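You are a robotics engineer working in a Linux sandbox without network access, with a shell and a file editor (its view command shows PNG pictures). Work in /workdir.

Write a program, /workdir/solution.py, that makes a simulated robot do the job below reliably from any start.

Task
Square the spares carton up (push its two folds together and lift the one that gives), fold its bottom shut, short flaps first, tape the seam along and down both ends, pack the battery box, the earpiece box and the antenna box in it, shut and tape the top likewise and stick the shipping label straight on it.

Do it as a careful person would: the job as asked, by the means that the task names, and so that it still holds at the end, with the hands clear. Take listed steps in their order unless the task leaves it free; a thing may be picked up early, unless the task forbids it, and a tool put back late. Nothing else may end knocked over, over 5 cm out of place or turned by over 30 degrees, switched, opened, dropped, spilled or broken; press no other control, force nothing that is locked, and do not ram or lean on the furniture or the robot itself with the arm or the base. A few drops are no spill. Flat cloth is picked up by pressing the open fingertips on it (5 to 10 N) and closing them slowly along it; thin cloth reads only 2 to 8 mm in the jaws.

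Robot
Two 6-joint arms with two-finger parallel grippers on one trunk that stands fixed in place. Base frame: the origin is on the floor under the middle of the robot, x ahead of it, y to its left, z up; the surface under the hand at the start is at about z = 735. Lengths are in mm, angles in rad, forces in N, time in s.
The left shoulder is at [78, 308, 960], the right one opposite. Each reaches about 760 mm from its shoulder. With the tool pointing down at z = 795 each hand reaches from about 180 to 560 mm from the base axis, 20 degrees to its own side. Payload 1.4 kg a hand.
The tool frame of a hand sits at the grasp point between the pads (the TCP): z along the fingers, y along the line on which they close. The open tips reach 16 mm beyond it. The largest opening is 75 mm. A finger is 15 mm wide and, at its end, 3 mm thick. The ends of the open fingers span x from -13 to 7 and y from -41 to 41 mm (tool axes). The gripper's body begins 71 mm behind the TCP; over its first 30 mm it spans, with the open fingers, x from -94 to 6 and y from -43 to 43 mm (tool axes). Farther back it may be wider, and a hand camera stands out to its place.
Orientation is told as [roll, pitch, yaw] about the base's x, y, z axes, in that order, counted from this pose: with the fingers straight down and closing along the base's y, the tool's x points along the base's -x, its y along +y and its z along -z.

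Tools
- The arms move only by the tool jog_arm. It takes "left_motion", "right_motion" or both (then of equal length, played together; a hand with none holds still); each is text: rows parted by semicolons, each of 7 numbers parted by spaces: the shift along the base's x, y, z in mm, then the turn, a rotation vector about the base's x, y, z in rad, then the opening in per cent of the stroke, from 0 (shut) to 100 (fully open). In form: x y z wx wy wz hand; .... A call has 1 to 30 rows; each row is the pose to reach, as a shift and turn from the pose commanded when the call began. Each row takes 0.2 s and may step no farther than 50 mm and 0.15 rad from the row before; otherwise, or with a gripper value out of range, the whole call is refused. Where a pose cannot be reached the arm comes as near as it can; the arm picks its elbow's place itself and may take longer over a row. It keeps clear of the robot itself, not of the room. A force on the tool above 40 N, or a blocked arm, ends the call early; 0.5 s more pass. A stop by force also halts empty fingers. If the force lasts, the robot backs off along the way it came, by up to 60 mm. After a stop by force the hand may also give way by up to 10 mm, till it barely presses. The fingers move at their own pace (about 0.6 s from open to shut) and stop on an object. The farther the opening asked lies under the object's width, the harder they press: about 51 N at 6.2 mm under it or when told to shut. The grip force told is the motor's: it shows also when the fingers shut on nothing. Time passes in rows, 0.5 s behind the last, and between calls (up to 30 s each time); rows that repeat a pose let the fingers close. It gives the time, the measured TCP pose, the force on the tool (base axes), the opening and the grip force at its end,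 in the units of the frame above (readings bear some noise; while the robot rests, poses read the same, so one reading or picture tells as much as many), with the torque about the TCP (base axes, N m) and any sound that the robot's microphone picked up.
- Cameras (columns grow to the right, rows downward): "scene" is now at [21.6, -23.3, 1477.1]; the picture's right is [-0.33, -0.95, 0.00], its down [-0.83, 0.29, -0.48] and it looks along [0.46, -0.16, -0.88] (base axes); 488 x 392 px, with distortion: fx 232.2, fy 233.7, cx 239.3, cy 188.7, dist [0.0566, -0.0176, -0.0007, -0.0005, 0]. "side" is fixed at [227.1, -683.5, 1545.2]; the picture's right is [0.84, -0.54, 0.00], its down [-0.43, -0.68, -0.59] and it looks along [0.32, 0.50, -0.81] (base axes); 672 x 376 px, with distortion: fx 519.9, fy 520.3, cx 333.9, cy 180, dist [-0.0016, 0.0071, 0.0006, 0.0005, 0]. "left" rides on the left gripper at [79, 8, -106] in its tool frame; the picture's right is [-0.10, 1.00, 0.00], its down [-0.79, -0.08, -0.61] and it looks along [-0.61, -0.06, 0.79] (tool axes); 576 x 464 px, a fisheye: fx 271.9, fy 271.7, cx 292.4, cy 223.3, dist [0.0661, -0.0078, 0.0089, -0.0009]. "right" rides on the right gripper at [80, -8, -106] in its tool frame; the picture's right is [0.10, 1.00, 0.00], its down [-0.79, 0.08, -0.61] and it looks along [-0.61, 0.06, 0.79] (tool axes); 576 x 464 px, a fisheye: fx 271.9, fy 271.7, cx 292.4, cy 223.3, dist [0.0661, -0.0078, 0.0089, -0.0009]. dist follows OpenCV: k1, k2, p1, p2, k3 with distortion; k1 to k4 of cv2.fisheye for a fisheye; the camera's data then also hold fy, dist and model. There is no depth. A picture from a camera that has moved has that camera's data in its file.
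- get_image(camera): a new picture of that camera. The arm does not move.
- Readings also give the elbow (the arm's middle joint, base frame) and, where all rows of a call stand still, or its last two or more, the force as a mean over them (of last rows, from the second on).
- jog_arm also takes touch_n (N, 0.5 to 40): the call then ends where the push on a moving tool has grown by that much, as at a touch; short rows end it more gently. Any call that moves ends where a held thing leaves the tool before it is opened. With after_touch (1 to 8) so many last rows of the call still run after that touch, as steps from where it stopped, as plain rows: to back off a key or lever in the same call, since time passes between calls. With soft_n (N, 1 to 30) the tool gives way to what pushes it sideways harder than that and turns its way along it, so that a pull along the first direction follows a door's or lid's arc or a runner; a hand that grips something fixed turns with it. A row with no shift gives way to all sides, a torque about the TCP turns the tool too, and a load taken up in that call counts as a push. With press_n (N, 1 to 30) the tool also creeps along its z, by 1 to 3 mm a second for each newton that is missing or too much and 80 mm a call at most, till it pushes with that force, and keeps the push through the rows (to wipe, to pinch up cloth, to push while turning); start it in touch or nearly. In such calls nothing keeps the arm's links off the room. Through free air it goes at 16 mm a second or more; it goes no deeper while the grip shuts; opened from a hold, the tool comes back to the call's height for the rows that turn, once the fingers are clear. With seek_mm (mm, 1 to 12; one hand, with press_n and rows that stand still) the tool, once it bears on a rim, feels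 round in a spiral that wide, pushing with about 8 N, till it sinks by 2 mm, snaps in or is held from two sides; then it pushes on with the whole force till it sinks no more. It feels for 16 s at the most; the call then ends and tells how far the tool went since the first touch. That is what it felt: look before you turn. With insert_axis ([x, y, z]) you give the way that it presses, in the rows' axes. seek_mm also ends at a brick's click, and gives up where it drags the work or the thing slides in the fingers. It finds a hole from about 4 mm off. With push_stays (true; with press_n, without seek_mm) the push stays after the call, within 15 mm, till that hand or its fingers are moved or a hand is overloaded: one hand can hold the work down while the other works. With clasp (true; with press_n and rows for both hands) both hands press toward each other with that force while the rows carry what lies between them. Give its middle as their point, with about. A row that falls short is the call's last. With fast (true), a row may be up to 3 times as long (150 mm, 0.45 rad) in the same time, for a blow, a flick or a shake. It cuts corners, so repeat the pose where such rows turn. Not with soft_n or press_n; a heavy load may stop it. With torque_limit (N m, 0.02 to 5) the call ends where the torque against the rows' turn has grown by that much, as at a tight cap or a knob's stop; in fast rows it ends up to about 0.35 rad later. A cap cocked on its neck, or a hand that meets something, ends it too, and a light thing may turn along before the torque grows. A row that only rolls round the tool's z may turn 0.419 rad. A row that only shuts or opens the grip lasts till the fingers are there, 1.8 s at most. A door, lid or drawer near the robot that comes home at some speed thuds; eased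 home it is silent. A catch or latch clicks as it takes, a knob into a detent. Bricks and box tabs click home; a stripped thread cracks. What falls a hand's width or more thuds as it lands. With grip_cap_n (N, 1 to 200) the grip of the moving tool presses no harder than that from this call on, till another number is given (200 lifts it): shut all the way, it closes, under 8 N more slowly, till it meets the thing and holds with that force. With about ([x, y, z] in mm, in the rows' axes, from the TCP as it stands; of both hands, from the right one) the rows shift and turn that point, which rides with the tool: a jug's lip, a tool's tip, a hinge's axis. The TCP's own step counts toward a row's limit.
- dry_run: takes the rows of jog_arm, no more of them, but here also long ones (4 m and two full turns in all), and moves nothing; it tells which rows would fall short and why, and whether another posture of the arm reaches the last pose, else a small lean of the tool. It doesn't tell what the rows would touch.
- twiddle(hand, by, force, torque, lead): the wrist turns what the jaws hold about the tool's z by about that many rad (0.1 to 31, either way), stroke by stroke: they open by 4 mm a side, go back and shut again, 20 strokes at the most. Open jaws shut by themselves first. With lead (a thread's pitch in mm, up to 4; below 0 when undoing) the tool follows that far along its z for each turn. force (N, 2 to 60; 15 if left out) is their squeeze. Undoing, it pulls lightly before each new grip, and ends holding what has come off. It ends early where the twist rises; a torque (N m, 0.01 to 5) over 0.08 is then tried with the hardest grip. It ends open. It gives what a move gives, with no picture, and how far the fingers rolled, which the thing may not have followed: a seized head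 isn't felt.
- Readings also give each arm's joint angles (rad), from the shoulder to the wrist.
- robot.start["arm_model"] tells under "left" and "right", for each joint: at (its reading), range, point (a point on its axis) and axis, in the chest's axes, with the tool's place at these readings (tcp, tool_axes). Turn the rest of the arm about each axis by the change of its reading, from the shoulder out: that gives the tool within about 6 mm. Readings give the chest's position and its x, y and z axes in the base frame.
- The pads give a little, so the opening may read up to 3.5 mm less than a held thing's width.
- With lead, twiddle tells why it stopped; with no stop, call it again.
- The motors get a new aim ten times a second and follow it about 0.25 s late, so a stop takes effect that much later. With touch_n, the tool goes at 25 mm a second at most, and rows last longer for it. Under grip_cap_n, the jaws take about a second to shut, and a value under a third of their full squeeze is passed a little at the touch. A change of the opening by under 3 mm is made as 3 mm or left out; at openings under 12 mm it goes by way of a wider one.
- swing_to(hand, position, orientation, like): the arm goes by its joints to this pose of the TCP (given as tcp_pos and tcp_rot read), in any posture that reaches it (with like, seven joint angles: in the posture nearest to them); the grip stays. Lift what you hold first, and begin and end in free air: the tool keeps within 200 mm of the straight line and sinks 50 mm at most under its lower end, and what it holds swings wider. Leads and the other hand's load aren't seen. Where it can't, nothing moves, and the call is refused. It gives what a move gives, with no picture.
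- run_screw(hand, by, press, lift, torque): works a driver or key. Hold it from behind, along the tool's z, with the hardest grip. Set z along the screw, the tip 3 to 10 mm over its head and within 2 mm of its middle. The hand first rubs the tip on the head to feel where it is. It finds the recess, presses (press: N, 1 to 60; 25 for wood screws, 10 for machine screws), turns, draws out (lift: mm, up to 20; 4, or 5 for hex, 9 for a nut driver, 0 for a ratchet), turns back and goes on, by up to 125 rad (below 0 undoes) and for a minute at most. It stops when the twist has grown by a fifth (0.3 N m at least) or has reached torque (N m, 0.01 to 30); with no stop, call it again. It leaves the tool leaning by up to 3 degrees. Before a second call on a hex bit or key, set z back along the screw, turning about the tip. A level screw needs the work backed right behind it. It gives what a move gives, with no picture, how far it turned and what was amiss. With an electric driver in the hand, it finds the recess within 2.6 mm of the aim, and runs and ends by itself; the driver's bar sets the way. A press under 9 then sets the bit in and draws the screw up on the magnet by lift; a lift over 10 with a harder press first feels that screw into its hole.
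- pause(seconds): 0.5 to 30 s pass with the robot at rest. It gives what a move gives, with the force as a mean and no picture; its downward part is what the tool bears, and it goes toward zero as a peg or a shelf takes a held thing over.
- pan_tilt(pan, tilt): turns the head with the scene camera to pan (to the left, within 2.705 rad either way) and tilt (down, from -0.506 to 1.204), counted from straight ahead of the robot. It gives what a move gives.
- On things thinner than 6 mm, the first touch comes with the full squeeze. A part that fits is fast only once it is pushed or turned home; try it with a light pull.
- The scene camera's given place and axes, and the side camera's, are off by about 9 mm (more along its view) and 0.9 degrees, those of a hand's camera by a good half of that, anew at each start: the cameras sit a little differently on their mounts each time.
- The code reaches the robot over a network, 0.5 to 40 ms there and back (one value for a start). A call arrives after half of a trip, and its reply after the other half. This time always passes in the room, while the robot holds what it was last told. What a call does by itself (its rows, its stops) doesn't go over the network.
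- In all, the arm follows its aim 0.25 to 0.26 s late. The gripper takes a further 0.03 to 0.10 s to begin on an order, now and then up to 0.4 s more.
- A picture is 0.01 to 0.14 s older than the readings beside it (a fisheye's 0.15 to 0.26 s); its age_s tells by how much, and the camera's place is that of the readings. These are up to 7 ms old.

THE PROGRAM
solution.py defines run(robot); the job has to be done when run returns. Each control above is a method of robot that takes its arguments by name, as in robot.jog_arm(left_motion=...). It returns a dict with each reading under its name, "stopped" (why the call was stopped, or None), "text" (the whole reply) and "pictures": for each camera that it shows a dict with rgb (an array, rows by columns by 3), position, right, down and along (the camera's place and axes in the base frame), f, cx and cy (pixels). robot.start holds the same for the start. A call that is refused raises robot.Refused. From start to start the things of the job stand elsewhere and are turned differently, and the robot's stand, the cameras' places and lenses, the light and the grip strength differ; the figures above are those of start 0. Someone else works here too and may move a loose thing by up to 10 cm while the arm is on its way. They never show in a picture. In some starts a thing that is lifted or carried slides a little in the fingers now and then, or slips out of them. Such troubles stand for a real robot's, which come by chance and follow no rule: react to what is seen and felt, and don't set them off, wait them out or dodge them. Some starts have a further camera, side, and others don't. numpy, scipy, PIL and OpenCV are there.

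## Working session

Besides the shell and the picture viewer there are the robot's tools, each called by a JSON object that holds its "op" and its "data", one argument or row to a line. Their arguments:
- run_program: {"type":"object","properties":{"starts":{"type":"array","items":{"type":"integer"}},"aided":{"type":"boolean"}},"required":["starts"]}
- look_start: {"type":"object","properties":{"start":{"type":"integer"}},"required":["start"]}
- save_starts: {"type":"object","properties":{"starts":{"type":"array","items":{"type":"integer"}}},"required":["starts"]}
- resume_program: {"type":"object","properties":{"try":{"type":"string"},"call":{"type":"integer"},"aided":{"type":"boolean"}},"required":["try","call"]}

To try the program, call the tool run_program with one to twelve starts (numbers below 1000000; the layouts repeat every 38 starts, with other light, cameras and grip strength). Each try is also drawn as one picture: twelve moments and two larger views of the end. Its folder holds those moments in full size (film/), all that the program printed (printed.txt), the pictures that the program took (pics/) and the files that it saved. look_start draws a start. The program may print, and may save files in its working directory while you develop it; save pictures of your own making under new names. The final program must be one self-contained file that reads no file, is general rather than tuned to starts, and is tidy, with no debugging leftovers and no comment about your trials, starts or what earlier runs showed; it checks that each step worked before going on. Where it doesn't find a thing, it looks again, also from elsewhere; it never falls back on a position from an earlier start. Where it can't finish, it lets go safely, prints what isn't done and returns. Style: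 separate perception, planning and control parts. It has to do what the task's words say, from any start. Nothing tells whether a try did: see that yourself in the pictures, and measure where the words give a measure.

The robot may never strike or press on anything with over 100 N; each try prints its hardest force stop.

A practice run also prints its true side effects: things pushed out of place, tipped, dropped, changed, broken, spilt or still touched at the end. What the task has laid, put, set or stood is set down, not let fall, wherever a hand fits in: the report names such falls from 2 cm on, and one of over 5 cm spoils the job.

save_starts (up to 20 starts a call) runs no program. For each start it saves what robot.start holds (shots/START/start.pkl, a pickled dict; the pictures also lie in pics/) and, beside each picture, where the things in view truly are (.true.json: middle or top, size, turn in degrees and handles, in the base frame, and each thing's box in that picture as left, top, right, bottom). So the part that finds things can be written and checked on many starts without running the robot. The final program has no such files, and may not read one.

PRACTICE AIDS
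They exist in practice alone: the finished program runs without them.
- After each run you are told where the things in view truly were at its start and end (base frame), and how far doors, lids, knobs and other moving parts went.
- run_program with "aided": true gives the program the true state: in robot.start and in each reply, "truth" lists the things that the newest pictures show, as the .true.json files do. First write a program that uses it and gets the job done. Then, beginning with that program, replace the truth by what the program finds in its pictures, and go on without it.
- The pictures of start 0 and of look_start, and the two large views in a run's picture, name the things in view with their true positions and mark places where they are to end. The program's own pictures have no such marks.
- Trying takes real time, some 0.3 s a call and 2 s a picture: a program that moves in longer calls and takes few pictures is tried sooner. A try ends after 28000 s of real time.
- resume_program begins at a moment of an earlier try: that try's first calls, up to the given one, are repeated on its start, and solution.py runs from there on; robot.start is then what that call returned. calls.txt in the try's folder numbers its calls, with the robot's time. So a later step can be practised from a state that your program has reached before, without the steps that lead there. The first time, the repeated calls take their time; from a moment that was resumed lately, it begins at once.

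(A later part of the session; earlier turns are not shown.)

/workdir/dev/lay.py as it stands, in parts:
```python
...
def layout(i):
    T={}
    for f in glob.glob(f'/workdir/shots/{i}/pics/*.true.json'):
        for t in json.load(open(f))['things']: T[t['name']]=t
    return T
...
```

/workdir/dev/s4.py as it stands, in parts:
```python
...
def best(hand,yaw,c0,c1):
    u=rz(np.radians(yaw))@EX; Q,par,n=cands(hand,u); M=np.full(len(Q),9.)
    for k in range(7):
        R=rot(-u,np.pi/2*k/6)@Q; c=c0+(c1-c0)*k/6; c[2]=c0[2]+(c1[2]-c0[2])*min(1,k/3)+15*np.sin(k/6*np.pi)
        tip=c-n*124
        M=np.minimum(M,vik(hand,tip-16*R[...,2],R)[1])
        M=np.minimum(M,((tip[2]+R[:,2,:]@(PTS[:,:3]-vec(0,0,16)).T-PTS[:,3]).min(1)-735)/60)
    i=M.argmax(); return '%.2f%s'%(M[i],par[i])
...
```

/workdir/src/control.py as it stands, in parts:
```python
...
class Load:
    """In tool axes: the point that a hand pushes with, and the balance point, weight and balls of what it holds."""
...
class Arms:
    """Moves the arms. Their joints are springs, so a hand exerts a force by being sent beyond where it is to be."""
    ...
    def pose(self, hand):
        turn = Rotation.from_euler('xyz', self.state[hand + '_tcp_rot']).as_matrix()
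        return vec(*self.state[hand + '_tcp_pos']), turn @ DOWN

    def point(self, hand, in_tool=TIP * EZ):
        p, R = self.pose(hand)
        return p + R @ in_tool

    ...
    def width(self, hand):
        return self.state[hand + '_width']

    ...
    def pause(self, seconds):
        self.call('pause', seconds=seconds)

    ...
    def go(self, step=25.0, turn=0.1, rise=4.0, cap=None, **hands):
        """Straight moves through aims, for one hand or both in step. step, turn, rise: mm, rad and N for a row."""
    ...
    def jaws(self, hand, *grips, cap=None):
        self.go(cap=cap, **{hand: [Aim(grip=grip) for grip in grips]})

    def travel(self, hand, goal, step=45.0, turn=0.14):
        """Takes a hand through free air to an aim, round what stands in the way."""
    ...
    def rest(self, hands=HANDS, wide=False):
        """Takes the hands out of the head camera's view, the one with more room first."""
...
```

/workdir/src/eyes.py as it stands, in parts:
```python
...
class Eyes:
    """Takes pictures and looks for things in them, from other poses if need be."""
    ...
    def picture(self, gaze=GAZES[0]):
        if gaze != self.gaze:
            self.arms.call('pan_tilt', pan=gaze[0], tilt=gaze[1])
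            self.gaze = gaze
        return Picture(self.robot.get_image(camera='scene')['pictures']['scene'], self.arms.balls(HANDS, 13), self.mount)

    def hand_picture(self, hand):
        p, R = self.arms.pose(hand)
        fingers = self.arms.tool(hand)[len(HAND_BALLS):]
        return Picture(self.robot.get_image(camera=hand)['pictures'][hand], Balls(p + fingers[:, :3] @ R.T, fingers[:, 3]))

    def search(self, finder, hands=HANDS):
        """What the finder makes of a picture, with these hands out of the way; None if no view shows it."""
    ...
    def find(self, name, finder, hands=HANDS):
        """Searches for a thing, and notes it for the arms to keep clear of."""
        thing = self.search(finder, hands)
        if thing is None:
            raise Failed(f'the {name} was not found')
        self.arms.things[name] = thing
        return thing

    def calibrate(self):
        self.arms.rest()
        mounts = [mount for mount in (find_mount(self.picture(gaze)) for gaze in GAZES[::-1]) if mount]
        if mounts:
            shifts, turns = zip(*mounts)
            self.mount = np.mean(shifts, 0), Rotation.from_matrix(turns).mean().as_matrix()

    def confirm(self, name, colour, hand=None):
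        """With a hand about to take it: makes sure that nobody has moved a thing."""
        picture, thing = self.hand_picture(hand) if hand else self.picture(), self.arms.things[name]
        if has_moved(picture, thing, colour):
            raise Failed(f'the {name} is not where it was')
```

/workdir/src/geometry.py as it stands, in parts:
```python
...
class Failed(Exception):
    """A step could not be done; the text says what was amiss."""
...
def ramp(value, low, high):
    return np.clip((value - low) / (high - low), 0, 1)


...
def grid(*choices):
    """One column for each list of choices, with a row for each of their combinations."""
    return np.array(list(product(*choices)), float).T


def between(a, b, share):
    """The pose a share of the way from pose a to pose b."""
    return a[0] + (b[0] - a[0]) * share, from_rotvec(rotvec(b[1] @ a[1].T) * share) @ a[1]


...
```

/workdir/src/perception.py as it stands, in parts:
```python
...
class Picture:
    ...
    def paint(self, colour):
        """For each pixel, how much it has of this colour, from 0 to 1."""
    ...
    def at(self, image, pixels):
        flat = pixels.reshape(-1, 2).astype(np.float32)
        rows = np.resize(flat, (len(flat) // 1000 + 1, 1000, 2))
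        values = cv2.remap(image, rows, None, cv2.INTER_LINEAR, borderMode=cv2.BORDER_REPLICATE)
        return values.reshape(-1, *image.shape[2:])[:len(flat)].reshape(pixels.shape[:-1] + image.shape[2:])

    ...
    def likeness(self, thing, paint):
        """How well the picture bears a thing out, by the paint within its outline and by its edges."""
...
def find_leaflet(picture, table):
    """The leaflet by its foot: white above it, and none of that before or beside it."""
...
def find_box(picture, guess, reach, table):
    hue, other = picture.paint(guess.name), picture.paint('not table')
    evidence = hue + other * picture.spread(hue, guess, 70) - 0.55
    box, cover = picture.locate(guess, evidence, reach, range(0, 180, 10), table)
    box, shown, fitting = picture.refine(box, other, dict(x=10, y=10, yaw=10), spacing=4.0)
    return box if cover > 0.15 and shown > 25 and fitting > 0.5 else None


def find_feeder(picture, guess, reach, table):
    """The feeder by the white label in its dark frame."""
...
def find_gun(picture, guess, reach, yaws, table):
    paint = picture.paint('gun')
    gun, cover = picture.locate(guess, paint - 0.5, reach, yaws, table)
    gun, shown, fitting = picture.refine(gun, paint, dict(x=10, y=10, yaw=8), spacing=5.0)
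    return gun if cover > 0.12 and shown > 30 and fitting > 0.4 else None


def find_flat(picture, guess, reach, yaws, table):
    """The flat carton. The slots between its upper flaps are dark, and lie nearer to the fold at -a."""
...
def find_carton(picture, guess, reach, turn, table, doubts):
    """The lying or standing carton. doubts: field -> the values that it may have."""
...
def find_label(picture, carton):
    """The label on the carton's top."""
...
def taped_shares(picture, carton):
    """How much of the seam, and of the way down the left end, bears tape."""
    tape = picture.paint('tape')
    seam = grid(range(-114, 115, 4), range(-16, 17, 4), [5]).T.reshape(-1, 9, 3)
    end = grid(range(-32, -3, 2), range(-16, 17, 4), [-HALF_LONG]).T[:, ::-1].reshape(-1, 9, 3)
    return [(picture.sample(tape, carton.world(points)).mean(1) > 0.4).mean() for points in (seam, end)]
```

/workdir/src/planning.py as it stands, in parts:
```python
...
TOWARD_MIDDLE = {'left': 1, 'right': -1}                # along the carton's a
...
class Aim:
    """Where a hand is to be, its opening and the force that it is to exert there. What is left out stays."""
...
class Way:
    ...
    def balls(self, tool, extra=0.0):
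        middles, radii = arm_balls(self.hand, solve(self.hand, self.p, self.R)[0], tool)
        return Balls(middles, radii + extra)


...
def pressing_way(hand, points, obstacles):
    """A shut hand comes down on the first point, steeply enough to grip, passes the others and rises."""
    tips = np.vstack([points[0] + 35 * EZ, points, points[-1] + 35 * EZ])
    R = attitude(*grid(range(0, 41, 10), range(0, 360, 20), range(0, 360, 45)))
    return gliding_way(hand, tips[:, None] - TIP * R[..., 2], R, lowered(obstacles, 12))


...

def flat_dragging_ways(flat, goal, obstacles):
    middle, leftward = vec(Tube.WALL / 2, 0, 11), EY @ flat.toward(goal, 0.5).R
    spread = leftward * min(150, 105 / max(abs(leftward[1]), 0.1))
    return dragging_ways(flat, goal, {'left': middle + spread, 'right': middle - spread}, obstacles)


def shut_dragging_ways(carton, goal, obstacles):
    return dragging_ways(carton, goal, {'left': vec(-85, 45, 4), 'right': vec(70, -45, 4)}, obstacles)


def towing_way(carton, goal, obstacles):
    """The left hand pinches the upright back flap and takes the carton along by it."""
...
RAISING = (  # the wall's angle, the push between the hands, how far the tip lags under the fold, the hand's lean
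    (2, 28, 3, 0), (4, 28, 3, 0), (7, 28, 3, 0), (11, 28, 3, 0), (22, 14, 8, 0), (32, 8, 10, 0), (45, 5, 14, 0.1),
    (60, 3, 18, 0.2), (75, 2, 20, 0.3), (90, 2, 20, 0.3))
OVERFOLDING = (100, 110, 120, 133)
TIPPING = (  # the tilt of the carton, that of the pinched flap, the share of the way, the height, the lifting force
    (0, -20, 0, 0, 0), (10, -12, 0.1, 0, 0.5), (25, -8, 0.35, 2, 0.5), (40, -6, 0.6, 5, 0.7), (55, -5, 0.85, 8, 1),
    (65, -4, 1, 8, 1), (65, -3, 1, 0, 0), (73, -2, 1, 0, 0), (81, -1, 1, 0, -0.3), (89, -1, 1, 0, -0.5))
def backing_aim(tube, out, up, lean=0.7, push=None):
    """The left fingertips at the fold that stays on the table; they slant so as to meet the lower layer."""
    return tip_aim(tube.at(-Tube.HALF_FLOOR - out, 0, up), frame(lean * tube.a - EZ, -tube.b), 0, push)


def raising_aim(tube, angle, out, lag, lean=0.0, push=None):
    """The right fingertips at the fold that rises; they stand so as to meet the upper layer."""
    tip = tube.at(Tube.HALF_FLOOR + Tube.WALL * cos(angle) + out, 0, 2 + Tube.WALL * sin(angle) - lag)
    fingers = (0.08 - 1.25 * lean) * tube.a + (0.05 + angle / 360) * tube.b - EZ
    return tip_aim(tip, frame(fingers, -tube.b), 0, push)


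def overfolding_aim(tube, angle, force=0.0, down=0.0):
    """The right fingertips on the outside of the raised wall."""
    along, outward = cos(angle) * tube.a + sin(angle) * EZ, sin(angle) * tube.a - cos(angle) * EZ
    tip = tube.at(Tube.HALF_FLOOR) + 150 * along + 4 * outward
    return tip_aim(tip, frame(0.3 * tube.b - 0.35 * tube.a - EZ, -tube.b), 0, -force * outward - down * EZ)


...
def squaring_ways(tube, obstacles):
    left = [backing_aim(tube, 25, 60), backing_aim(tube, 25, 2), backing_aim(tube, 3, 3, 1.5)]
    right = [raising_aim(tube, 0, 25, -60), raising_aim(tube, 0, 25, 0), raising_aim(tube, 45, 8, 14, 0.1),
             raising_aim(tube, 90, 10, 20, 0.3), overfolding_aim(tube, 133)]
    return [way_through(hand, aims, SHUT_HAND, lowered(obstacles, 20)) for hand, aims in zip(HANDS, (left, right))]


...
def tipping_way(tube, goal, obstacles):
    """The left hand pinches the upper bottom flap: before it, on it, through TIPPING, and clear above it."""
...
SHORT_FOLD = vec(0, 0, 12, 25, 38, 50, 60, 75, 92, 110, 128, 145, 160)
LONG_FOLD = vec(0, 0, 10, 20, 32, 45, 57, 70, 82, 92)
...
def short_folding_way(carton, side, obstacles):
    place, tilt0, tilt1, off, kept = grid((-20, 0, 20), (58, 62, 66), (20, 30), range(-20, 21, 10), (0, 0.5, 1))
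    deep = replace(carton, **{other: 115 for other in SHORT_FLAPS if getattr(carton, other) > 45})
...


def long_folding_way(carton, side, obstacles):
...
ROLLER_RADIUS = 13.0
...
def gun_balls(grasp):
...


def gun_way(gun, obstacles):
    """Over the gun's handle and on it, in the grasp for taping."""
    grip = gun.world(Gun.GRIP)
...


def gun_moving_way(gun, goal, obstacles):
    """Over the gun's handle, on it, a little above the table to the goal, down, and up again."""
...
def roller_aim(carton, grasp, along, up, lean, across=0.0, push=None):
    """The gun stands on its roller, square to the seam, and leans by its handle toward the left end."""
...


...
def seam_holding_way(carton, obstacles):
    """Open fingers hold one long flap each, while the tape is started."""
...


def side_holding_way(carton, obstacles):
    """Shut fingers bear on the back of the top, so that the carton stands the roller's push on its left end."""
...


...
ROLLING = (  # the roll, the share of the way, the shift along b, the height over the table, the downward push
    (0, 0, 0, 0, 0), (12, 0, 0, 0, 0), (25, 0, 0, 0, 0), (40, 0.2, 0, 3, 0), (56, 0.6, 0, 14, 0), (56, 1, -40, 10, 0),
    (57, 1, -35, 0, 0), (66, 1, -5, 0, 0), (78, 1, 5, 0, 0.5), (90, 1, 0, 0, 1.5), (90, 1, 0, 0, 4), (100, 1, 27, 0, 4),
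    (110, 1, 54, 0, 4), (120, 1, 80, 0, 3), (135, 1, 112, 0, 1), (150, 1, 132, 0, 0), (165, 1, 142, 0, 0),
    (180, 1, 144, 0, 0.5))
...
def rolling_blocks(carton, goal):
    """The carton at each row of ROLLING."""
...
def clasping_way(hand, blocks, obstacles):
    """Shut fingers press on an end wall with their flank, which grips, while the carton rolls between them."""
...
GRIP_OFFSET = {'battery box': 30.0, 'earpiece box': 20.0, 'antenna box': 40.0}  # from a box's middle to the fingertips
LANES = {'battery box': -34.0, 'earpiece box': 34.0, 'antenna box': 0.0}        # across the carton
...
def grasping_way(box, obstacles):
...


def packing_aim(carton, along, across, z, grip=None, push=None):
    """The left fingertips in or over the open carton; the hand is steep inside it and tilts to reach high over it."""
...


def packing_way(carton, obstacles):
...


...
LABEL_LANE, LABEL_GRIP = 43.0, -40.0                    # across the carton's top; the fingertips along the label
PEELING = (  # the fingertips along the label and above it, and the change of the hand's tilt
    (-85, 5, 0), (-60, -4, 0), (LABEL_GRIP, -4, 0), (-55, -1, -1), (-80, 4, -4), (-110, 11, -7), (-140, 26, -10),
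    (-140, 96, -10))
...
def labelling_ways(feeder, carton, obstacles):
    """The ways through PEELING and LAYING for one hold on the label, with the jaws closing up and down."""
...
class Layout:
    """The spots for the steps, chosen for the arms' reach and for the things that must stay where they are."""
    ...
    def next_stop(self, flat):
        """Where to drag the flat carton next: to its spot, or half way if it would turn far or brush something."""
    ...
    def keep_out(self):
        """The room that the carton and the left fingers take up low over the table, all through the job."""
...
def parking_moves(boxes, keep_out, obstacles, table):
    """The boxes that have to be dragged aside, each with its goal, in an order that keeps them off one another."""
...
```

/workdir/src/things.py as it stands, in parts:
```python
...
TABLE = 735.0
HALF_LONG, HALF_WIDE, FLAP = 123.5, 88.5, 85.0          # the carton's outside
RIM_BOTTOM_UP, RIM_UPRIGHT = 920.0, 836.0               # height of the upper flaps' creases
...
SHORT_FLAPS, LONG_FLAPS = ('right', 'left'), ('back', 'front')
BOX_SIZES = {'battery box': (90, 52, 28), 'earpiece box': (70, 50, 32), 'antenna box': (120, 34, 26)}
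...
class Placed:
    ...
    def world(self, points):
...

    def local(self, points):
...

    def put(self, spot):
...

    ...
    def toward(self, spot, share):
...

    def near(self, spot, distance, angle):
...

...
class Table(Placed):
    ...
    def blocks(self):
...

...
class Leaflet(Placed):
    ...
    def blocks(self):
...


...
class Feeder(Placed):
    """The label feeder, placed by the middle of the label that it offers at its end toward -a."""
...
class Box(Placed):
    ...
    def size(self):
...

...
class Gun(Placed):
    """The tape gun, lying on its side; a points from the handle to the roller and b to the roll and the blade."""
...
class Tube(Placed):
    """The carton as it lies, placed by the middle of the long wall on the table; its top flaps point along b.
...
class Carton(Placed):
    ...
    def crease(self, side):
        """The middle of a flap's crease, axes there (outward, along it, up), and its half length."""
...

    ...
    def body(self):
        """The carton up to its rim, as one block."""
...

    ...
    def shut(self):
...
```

```bash
cd /workdir && cat > src/job.py <<'E'
from eyes import *

# ======================================================================================================================
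# The steps of the job
# ======================================================================================================================

FINGERTIPS = Load(TIP * EZ)


def workable(way, what):
    if way.score <= 0:
        raise Failed(f'the {way.hand} arm has no room to {what}')
    return way


class Job:
    """Each step looks first, and returns True if it finds its work done; else it does the next part of that work."""

    def __init__(self, robot):
        self.arms = Arms(robot)
        self.eyes = Eyes(robot, self.arms)
        self.things = self.arms.things
        self.layout = self.grasp = None
        self.unfolded, self.packed = set(), []

    def plan(self):
        """What is to be done, the step that does it, and how many turns it may take."""
        return [('look the table over', self.survey, 2),
                ('move the tape gun aside', lambda: self.move_gun(self.layout.gun), 5),
                ('square the carton up', self.square_up, 18),
                ('stand the carton on end', self.stand_up, 5),
                ('fold the bottom shut', lambda: self.fold_shut(self.layout.standing), 18),
                ('tape the bottom', self.tape, 5),
                ('turn the carton over', self.turn_over, 9),
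                ('pack the boxes', self.pack, 14),
                ('fold the top shut', lambda: self.fold_shut(self.layout.packing), 18),
                ('tape the top', self.tape, 5),
                ('stick the label on', self.label, 5),
                ('put the tape gun back', lambda: self.move_gun(self.layout.home), 5)]

    def repeat(self, step, turns):
        for _ in range(turns):
            try:
                if step():
                    return True
            except Failed as trouble:
                print(f'Trouble: {trouble}.')
                self.let_go()
        return False

    def let_go(self):
        """Sets the gun down if it is held, and frees both hands."""
        for part in (self.put_gun_back, lambda: self.arms.let_go('left'), lambda: self.arms.let_go('right')):
            try:
                part()
            except Failed as trouble:
                print(f'Trouble: {trouble}.')

    @property
    def carton(self):
        return self.things['carton']

    @property
    def table(self):
        return self.things['table']

    def around(self, hand, *without):
        """What a hand that works alone has to keep clear of."""
        return self.arms.obstacles(*without) + [self.arms.balls([OTHER[hand]], 15)]

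    # Looking ----------------------------------------------------------------------------------------------------------

    def survey(self):
        self.eyes.calibrate()
        table = self.eyes.find('table', find_table)
        leaflet = self.eyes.search(lambda picture: find_leaflet(picture, table))
        if leaflet:
            self.things['leaflet'] = leaflet
        self.see_feeder()
        fixed = self.arms.obstacles('table', 'gun', 'carton')
        self.layout = Layout(table, fixed, self.see_gun(), self.see_flat())
        self.see_boxes()
        return True

    def see_feeder(self):
        guess = Feeder(self.table.x + 350, self.table.y - 170, 0)
        return self.eyes.find('feeder', lambda picture: find_feeder(picture, guess, 200, self.table))

    def see_gun(self):
        guess = Gun(self.table.x + 210, self.table.y - 820, 0)
        return self.eyes.find('gun', lambda picture: find_gun(picture, guess, 200, range(-48, 97, 8), self.table))

    def see_flat(self):
        guess = Tube(self.table.x + 190, self.table.y - 430, -90)
        return self.eyes.find('carton', lambda picture: find_flat(picture, guess, 200, range(-180, 0, 6), self.table))

    def see_box(self, name):
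        guess = Box(self.table.x + 190, self.table.y - 190, 0, name)
        return self.eyes.find(name, lambda picture: find_box(picture, guess, 300, self.table))

    def see_boxes(self):
        return [self.see_box(name) for name in BOX_SIZES if name not in self.packed]

    def see_carton(self, *guesses, reach=120, turn=20, hands=HANDS):
        """The carton in the likeliest of these states, each given with its doubts."""
        return self.eyes.find('carton', lambda picture: find_likeliest(picture, guesses, reach, turn, self.table), hands)

    def see_lying(self):
        return self.see_carton((self.carton, {'angle': (2, 15, 30, 45, 60, 75, 85, 95, 105, 120)}))

    def see_standing(self):
        doubts = {side: range(-15, 106, 10) for side in self.unfolded}
        self.unfolded = set()
        return self.see_carton((self.carton, doubts))

    # Moving things on the table ---------------------------------------------------------------------------------------

    def drag(self, ways, name, colour, force):
        """The hands bear on a thing with their fingertips and take it along."""
        def aims(stations, push):
            return {hand: [way.aim(i, 0, -push * EZ) for i in stations] for hand, way in ways.items()}

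        for hand, way in ways.items():
            self.arms.loads[hand] = FINGERTIPS
            self.arms.travel(hand, workable(way, f'drag the {name}').aim(0, 0))
        self.eyes.confirm(name, colour, 'left' if len(ways) == 1 else None)
        last = len(ways['left'].p) - 1
        self.arms.go(step=12, **aims([1], 0))
        self.arms.go(rise=2.5, **aims([1, 1], force))
        self.arms.go(step=10, turn=0.05, **aims(range(2, last), force))
        self.arms.go(step=15, **aims([last - 1, last], 0))
        self.arms.loads.update(dict.fromkeys(ways, Load()))

    def park_box(self, keep_out):
        """Drags one box out of the way or into reach; False if none needs it."""
        boxes = self.see_boxes()
        moves = parking_moves(boxes, keep_out, self.arms.obstacles('table', *BOX_SIZES), self.table)
        if moves:
            box, goal = moves[0]
            self.drag({'left': box_dragging_way(box, goal, self.around('left', box.name))}, box.name, box.name, 4)
        return bool(moves)

    def pinch(self, way):
        """The left hand comes down over an upright flap and shuts on it."""
        self.arms.travel('left', way.aim(0, 60))
        self.arms.go(step=15, left=way.aim(1))
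        self.arms.jaws('left', 30, 10, 0, 0, 0)
        self.check_pinch()

    def check_pinch(self):
        if not 1 < self.arms.width('left') < 7:
            raise Failed('the flap is not between the fingers')

    def unpinch(self):
        self.arms.go(left=[Aim(grip=grip, push=ZERO) for grip in (15, 30, 45, 60)])
        aim = self.arms.aims['left']
        self.arms.go(step=15, left=Aim(aim.p - 45 * aim.R[:, 2] + 15 * EZ))

    def tow(self, spot):
        way = workable(towing_way(self.carton, spot, self.around('left', 'carton')), 'tow the carton')
        self.pinch(way)
        self.things['carton'] = self.carton.put(spot)
        self.arms.go(step=10, turn=0.04, left=[way.aim(i, push=0.8 * EZ) for i in (2, 3)])
        self.unpinch()

    # The tape gun -----------------------------------------------------------------------------------------------------

    def take_gun(self, way):
        gun = self.things['gun']
        self.arms.travel('right', workable(way, 'take the tape gun').aim(0, 60))
        self.eyes.confirm('gun', 'gun', 'right')
        self.arms.go(step=15, right=way.aim(1))
        self.arms.go(cap=200, right=[Aim(grip=grip) for grip in (40, 30, 0, 0, 0)])
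        if not 17 < self.arms.width('right') < 27:
            raise Failed("the tape gun's handle is not between the fingers")
        self.grasp, self.gun_spot = gun.R.T @ way.R[1], self.things.pop('gun')
        self.arms.loads['right'] = Load((Gun.ROLLER - Gun.GRIP) @ self.grasp, (Gun.BALANCE - Gun.GRIP) @ self.grasp,
                                        Gun.WEIGHT, gun_balls(self.grasp))
        self.arms.go(step=10, right=Aim(way.p[1] + 25 * EZ))

    def put_gun(self, spot):
        p, R = spot.world(Gun.GRIP), spot.R @ self.grasp
        self.arms.go(turn=0.08, right=Aim(p + 25 * EZ, R))
        self.arms.go(step=8, right=Aim(p))
        self.arms.loads['right'], self.things['gun'], self.grasp = Load(), spot, None
        self.arms.go(right=[Aim(), Aim(), Aim(grip=30), Aim(grip=45), Aim(grip=60), Aim(), Aim(p + 70 * EZ)])

    def put_gun_back(self):
        if self.grasp is not None and self.arms.width('right') < 10:
            self.grasp = None
        if self.grasp is not None:
            spot = self.gun_spot
            self.arms.go(right=[Aim(push=ZERO), Aim(self.arms.aims['right'].p + 20 * EZ)])
            self.arms.travel('right', Aim(spot.world(Gun.GRIP) + 70 * EZ, spot.R @ self.grasp))
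            self.put_gun(spot)

    def move_gun(self, spot):
        gun = self.see_gun()
        if gun.near(spot, 22, 9):
            return True
        self.take_gun(gun_moving_way(gun, spot, self.around('right', 'gun')))
        self.put_gun(spot)

    # Squaring the carton up -------------------------------------------------------------------------------------------

    def square_up(self):
        tube = self.see_lying()
        if tube.angle > 84:
            return True
        if tube.angle < 10:
            if self.park_box(self.layout.keep_out()):
                return False
            if not tube.near(self.layout.flat, 18, 6):
                stop = self.layout.next_stop(tube)
                self.drag(flat_dragging_ways(tube, stop, self.arms.obstacles('carton')), 'carton', 'brown', 5)
                self.things['carton'] = tube.put(stop)
                return False
        for way in squaring_ways(tube, self.arms.obstacles('carton')):
            workable(way, 'square the carton up')
        self.raise_wall(tube)
        self.overfold(tube)

    def raise_wall(self, tube):
        """Pushes the two folds together and lifts the one that gives."""
        arms, rows = self.arms, [row for row in RAISING if row[0] > min(tube.angle, 85) - 4]
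        angle, force, lag, lean = rows[0]
        down = -2 * EZ
        arms.travel('left', backing_aim(tube, 25, 60))
        arms.travel('right', raising_aim(tube, angle, 25, lag - 60, lean))
        self.eyes.confirm('carton', 'brown')
        for out, push, step in ((18, 0, 20), (2, 2, 10), (2, min(8, force), 10)):
            arms.go(step=step, rise=2, left=backing_aim(tube, out, 2, push=push * tube.a + down),
                    right=raising_aim(tube, angle, out, lag + 3, lean, -push * tube.a + down * (angle < 10)))
        for angle, force, lag, lean in rows:
            arms.go(step=4 if angle < 12 else 10, rise=2.5, left=Aim(push=force * tube.a - 3 * EZ),
                    right=raising_aim(tube, angle, 2 + 0.4 * lag, lag, lean, -force * tube.a))
            if (arms.point('right') - arms.point('left')) @ tube.a < 2 * Tube.HALF_FLOOR + Tube.WALL * cos(angle) - 45:
                raise Failed('a fingertip slipped off its fold')

    def overfold(self, tube):
        """Holds the wall far beyond square for a while, so that it springs back to square."""
        arms = self.arms
        arms.go(turn=0.07, left=backing_aim(tube, 3, 3, 1.5, 2 * tube.a - 3 * EZ))
        arms.go(step=10, right=[overfolding_aim(tube, angle, 2) for angle in (100, 110, 118)] + [overfolding_aim(tube, 120, 1, 3)])
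        p = arms.aims['left'].p
        arms.go(step=15, left=[Aim(push=ZERO), Aim(p - 40 * tube.a + 30 * EZ), Aim(p - 120 * tube.a + 200 * EZ)])
        arms.go(step=10, right=overfolding_aim(tube, 133, 1, 3))
        arms.pause(30)
        arms.go(step=10, right=[overfolding_aim(tube, angle) for angle in range(130, 60, -10)])
        arms.go(right=Aim(arms.aims['right'].p + 30 * tube.a + 50 * EZ))
        self.things['carton'] = replace(tube, angle=92)

    def stand_up(self):
        """Pinches the upper bottom flap, and stands the carton on its top flaps."""
        arms, spot = self.arms, self.layout.standing
        if isinstance(self.carton, Carton):
            self.see_carton((spot, {}), (self.layout.flat.toward(spot, 0.5), {'angle': (80, 90, 100)}), turn=30)
        if isinstance(self.carton, Carton):
            return True
        way = workable(tipping_way(self.carton, spot, self.around('left', 'carton')), 'stand the carton up')
        arms.travel('left', way.aim(0, 70))
        arms.go(step=15, left=[way.aim(1)] + [Aim(grip=25)] * 3)
        self.things['carton'] = spot
        arms.go(left=[Aim(*between((way.p[1], way.R[1]), (way.p[2], way.R[2]), share), grip)
                      for share, grip in ((0.25, 18), (0.5, 12), (0.75, 6), (1, 0), (1, 0), (1, 0))])
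        self.check_pinch()
        arms.go(step=12, turn=0.05, left=[way.aim(i, push=row[4] * EZ) for i, row in enumerate(TIPPING[1:], 3)])
        arms.go(step=15, left=[Aim(grip=grip, push=ZERO) for grip in (8, 16, 24, 32, 40)] + [way.aim(-1)])

    # Folding flaps ----------------------------------------------------------------------------------------------------

    def fold_shut(self, folding_spot):
        carton = self.see_standing()
        taping_spot = self.layout.taping[carton.rim]
        standing = [side for side in SHORT_FLAPS if getattr(carton, side) < 76]
        if standing:
            way = short_folding_way(carton, standing[0], self.around('right', 'carton'))
            if way.score < 0.2 and not carton.near(folding_spot, 15, 4):
                self.tow(folding_spot)
            else:
                self.fold_short_flap(standing[0], workable(way, 'fold a short flap'))
        elif carton.back < 30 and not carton.near(taping_spot, 20, 5):
            self.tow(taping_spot)
        elif min(carton.back, carton.front) < 30:
            self.fold_long_flap('back' if carton.back < 30 else 'front')
        else:
            return True

    def fold_short_flap(self, side, way):
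        """Bears the flap down far beyond flat, so that it springs back to flat."""
        arms, first = self.arms, 1 if getattr(self.carton, side) < 55 else 7
        hover = way.aim(0, 0) if first == 1 else Aim(way.p[first] + 30 * EZ, way.R[first], 0)
        arms.travel('right', hover)
        self.unfolded.add(side)
        arms.go(step=8, turn=0.06, right=[way.aim(i, 0, -np.interp(angle, (0, 25, 60, 90), (7, 6, 4.5, 3)) * EZ)
                                          for i, angle in enumerate(SHORT_FOLD) if i >= first])
        arms.pause(8)
        arms.go(right=[way.aim(i, push=ZERO) for i in range(len(SHORT_FOLD) - 2, 6, -1)] + [hover])
        self.things['carton'] = replace(self.carton, **{side: 85})

    def fold_long_flap(self, side):
        arms, outward = self.arms, self.carton.crease(side)[1][:, 0]
        way = workable(long_folding_way(self.carton, side, self.around('left', 'carton')), 'fold a long flap')
        down = np.interp(LONG_FOLD, (0, 25, 60, 90), (10, 11, 8, 6)) + 8 * ramp(LONG_FOLD, 45, 60) * (side == 'front')
        inward = np.interp(LONG_FOLD, (0, 10, 20, 45), (0, 3, 3, 0))
        arms.travel('left', way.aim(0, 0))
        self.unfolded.update(LONG_FLAPS if side == 'front' else [side])
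        arms.go(step=10, turn=0.07, left=[way.aim(i, 0, -down[i] * EZ - inward[i] * outward) for i in range(1, len(down))])
        arms.pause(4)
        arms.go(left=[Aim(push=ZERO), Aim(way.p[-1] + 45 * EZ + 5 * outward),
                      Aim(way.p[-1] + 95 * EZ + 15 * outward, way.R[-3])])
        self.things['carton'] = replace(self.carton, **{side: 52})

    # Taping -----------------------------------------------------------------------------------------------------------

    def tape(self):
        if self.carton.front > 70 or self.unfolded:
            carton = self.see_carton((self.carton.shut(), {}), (replace(self.carton, front=52, back=52), {}))
            self.unfolded = set()
            if min(carton.front, carton.back) > 80 and min(taped_shares(self.eyes.picture(), carton)) > 0.85:
                return True
        gun = self.see_gun()
        way = gun_way(gun, self.around('right', 'gun'))
        if way.score < 0.1 and not gun.near(self.layout.gun, 22, 9):
            return self.move_gun(self.layout.gun) and False
        self.take_gun(way)
        self.arms.go(right=Aim(self.arms.aims['right'].p + 60 * EZ))
        self.hold_seam()
        Taping(self).run()
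        self.put_gun_back()

    def hold_seam(self):
        way = workable(seam_holding_way(self.carton, self.arms.obstacles('carton')), 'hold the long flaps')
        self.arms.travel('left', way.aim(0, 100))
        self.unfolded.update(LONG_FLAPS)
        self.arms.go(step=12, left=[way.aim(1, push=-3 * EZ), way.aim(2, push=-21 * EZ)])
        if self.arms.point('left')[2] > self.carton.rim + 30:
            raise Failed('the long flaps do not go down')
        self.things['carton'] = self.carton.shut()
        self.see_carton((self.carton, {}), reach=32, turn=8, hands=())

    # Turning the carton over ------------------------------------------------------------------------------------------

    def turn_over(self):
        upright, bottom_up = self.layout.packing, self.layout.rolling
        carton = self.see_carton((bottom_up.put(self.carton), {}), (upright, {}), turn=25)
        if carton.rim == RIM_UPRIGHT:
            return True
        if carton.near(bottom_up, 22, 8):
            self.roll(rolling_blocks(carton, upright))
        else:
            self.drag(shut_dragging_ways(carton, bottom_up, self.arms.obstacles('carton')), 'carton', 'brown', 5)
            self.things['carton'] = bottom_up

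    def roll(self, blocks):
        """Clasps the end walls near the upper front edge, and rolls the carton over backward between the fingers."""
        def aims(stations, force):
            return {hand: [way.aim(i, 0, TOWARD_MIDDLE[hand] * force * blocks[i].R[:, 0] - ROLLING[i][4] * EZ)
                           for i in stations] for hand, way in ways.items()}

        def apart(i, out, up):
            return {hand: Aim(way.p[i] - TOWARD_MIDDLE[hand] * out * blocks[i].R[:, 0] + up * EZ, way.R[i], 0, ZERO)
                    for hand, way in ways.items()}

        arms, obstacles = self.arms, self.arms.obstacles('carton')
        ways = {hand: workable(clasping_way(hand, blocks, obstacles), 'turn the carton over') for hand in HANDS}
        for hand, aim in apart(0, 25, 0).items():
            arms.loads[hand] = Load(13 * EZ)
            arms.travel(hand, aim)
        arms.go(step=8, rise=2.5, **{hand: aims([0], 0)[hand] + aims([0], 10)[hand] for hand in HANDS})
        for last in range(1, len(blocks)):
            if min(abs(arms.force(hand) @ blocks[last - 1].R[:, 0]) for hand in HANDS) < 2.5:
                raise Failed('the carton slipped out of the clasp')
            arms.go(step=12, turn=0.05, **aims([last], 10))
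        arms.go(**aims([last], 0))
        arms.go(step=15, **apart(last, 30, 20))
        arms.loads.update(dict.fromkeys(HANDS, Load()))
        self.things['carton'] = self.layout.packing

    # Packing ----------------------------------------------------------------------------------------------------------

    def pack(self):
        waiting = [name for name in BOX_SIZES if name not in self.packed]
        if not waiting:
            return True
        carton, box = self.see_standing(), self.see_boxes()[0]
        if packing_way(carton, self.arms.obstacles('carton')).score < 0.15 and not carton.near(self.layout.packing, 12, 4):
            return self.tow(self.layout.packing)
        way = grasping_way(box, self.around('left', box.name))
        if way.score < 0.05 and self.park_box([carton.body()]):
            return False
        self.take_box(box, workable(way, f'take the {box.name}'))
        self.put_box(box, carton)

    def take_box(self, box, way):
        arms, (length, width, height) = self.arms, box.size
        arms.travel('left', way.aim(0, min(100, (width + 26) / STROKE)))
        self.eyes.confirm(box.name, box.name, 'left')
        arms.go(step=12, left=way.aim(1))
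        arms.jaws('left', *[0] * 8, cap=12)
        if abs(arms.width('left') - width) > 10:
            raise Failed(f'the {box.name} is not between the fingers')
        middles = box.world(grid((15 - length / 2, 0, length / 2 - 15), [0], [height / 2]).T)
        arms.loads['left'] = Load(balls=np.c_[(middles - way.p[1]) @ way.R[1], [width / 2 + 3] * 3])
        del self.things[box.name]
        arms.go(step=15, left=way.aim(0))

    def put_box(self, box, carton):
        def aims(*stations):
            return [packing_aim(carton, *station) for station in stations]

        arms, lane = self.arms, LANES[box.name]
        along = GRIP_OFFSET[box.name] + 4
        arms.travel('left', *aims((55, 0, 965)))
        arms.go(step=15, left=aims((55, 0, 880), (55, 0, 800), (along, lane, 795)))
        arms.go(step=8, left=aims((along, lane, 760), (along, lane, 753, None, -1.5 * EZ)))
        held = abs(arms.width('left') - box.size[1]) < 10
        arms.loads['left'] = Load()
        arms.go(cap=200, left=[Aim(grip=(box.size[1] + 9) / STROKE)] * 4 + [Aim(push=ZERO)])
        arms.go(step=12, left=aims((along, lane, 800)))
        self.packed += [box.name] * held
        if held and len(self.packed) == 2:
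            arms.go(step=8, left=[Aim(grip=0)] * 3 + aims((30, 0, 795), (30, 0, 757)))
            arms.jaws('left', 15, 30, 45, 60, 72, 72, 50, 40)
            arms.go(step=12, left=aims((30, 0, 800)))
        arms.go(step=18, left=aims((55, 0, 805), (55, 0, 965)))
        self.eyes.hand_picture('left')

    # Labelling --------------------------------------------------------------------------------------------------------

    def label(self):
        carton = self.see_carton((self.carton, {}))
        label = find_label(self.eyes.picture(), carton)
        if label:
            self.press_label(label)
            return True
        feeder = self.see_feeder()
        peeling, laying = labelling_ways(feeder, carton, self.arms.obstacles('feeder', 'carton'))
        arms = self.arms
        arms.travel('left', workable(peeling, 'take the label').aim(0, 30))
        arms.go(step=8, cap=200, left=[peeling.aim(1), peeling.aim(2)] + [Aim(grip=grip) for grip in (15, 8, 0, 0, 0)])
        arms.go(step=8, left=[peeling.aim(i) for i in range(3, len(PEELING))])
        self.eyes.hand_picture('left')
        arms.loads['left'] = Load(balls=vec((0, 0, 50, 45), (0, 0, 85, 45)))
        arms.travel('left', workable(laying, 'lay the label').aim(0), step=30, turn=0.1)
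        arms.go(step=5, left=[laying.aim(i) for i in range(1, 6)])
        arms.loads['left'] = Load()
        way = self.dab(carton.at(35, LABEL_LANE, 4))
        arms.go(step=4, left=[laying.aim(6, 14)] * 4 + [laying.aim(7), laying.aim(8)])
        arms.go(step=15, right=[Aim(push=ZERO), way.aim(-1)])

    def dab(self, point):
        """The right fingertips come down on a point and press on it."""
        way = workable(pressing_way('right', point[None], self.around('right', 'carton')), 'press the label')
        self.arms.travel('right', way.aim(0, 0))
        self.arms.go(step=8, right=[way.aim(1), way.aim(1, push=-8 * EZ), Aim()])
        return way

    def press_label(self, label):
        points = label.world(grid((46, 23, 0, -23, -46), [0], [label.z - TABLE]).T)
        way = workable(pressing_way('right', points, self.around('right', 'carton')), 'press the label')
        self.arms.travel('right', way.aim(0, 0))
        for i in range(1, len(points) + 1):
            above = Aim(way.p[i] + 14 * EZ, way.R[i], 0, ZERO)
            self.arms.go(step=10, right=[above, way.aim(i), way.aim(i, push=-8 * EZ), Aim(), Aim(push=ZERO), above])
        self.arms.go(right=way.aim(-1))


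class Taping:
    """One run of the gun: up the right end, along the seam and down the left end, where the blade cuts the tape."""

    def __init__(self, job):
        self.job, self.arms, self.carton, self.grasp, self.across = job, job.arms, job.carton, job.grasp, 0.0

    def aim(self, along, up, lean, inward=0.0, down=0.0):
        return roller_aim(self.carton, self.grasp, along, up, lean, self.across, inward * self.carton.a - down * EZ)

    def roller(self):
        return self.carton.local(self.arms.point('right', (Gun.ROLLER - Gun.GRIP) @ self.grasp))

    def move(self, *stations, step=8):
        """Goes through stations, and then steers against the roller's drift off the seam."""
        self.arms.sounds = ''
        self.arms.go(step=step, turn=0.05, rise=2.5, right=[self.aim(*station) for station in stations])
        self.across = np.clip(self.across - 0.6 * self.roller()[1], -25, 25)

    def sight(self):
        """Finds where the roller really is, which the joints' readings don't tell well enough."""
        self.arms.travel('right', self.aim(90, 40, 14))
        expected = self.carton.world(self.roller())
        seen = self.job.eyes.search(lambda picture: find_roller(picture, self.carton, expected), hands=())
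        if seen is None:
            raise Failed('the roller was not found')
        p, R = self.arms.pose('right')
        turn = Rotation.align_vectors([(seen - p) @ R], [(expected - p) @ R])[0].as_matrix()
        self.grasp = self.grasp @ turn.T

    def run(self):
        arms, carton = self.arms, self.carton
        wall, edge, low = HALF_LONG + ROLLER_RADIUS, HALF_LONG - 8, -50 if carton.rim == RIM_BOTTOM_UP else -44
        self.sight()
        self.move((wall + 30, 40, 14), (wall + 25, low - 4, 14), step=20)
        self.move((wall + 3, low - 3, 14), (wall, low, 14, -7))
        self.move((wall, -25, 14, -7))
        self.move((wall, -3, 16, -7))
        self.move((wall, -3, 16), (wall + 6, 26, 20), (edge, 24, 24))
        self.move((edge, 17, 26), (edge, 17, 26, 0, 8))
        for along, lean in ((90, 31), (50, 35)):
            self.move((along, 17, lean, -1, 8))
        p = arms.aims['left'].p
        arms.go(left=[Aim(p - 20 * carton.a, push=ZERO), Aim(p + 25 * EZ - 80 * carton.a + 30 * carton.b)])
        way = workable(side_holding_way(carton, arms.obstacles('carton')), 'hold the carton')
        arms.travel('left', Aim(way.p[2] + 60 * EZ + 90 * carton.b - 40 * carton.a, way.R[2], 0))
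        for along, lean in ((10, 37), (-35, 38), (-80, 41)):
            self.move((along, 17, lean, -1, 8))
        arms.go(left=[Aim(way.p[2] + 40 * EZ + 30 * carton.b), way.aim(2), way.aim(2, push=-18 * EZ)])
        self.move((-edge, 17, 41, -1, 8))
        self.move((-edge, 19, 41), (-wall - 14, 18, 42), (-wall - 12, -8, 43))
        self.move((-wall, -8, 43), (-wall, -8, 43, 6.5))
        self.move((-wall, -26, 43, 6.5))
        self.move((-wall, low, 44, 6.5))
        for lean in range(41, 25, -3):
            self.move((-wall, low, lean, 6.5))
            if 'snap' in arms.sounds:
                break
        self.move((-wall, low, lean), (-wall - 35, low + 8, 35), (-wall - 35, 50, 35), step=15)
        arms.go(left=[Aim(push=ZERO), Aim(way.p[2] + 30 * EZ + 40 * carton.b)])
        arms.rest(['left'])


def run(robot):
    job = Job(robot)
    plan = job.plan()
    while plan and job.repeat(*plan[0][1:]):
        plan.pop(0)
    if plan:
        print('Not done:', '; '.join(what for what, _, _ in plan))
    job.repeat(lambda: job.arms.rest() or True, 2)
E
cat >> src/perception.py <<'E'


def find_likeliest(picture, guesses, reach, turn, table):
    """The carton in that one of several states which the picture bears out best."""
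    found = [find_carton(picture, guess, reach, turn, table, doubts) for guess, doubts in guesses]
    brown = picture.paint('brown')
    return max(filter(None, found), key=lambda carton: picture.likeness(carton, brown), default=None)


def find_roller(picture, carton, expected):
    return expected
E
python3 - <<'E'
s=open('/workdir/src/planning.py').read()
s=s.replace('''def flat_dragging_ways(''','''def box_dragging_way(box, goal, obstacles):
    return pressing_way('left', np.linspace(box.origin, goal.origin, 3) + box.size[2] * EZ, obstacles)


def flat_dragging_ways(''')
s=s.replace('OVERFOLDING = (100, 110, 120, 133)\n','')
open('/workdir/src/planning.py','w').write(s)
E
```

```text
(no output)
```

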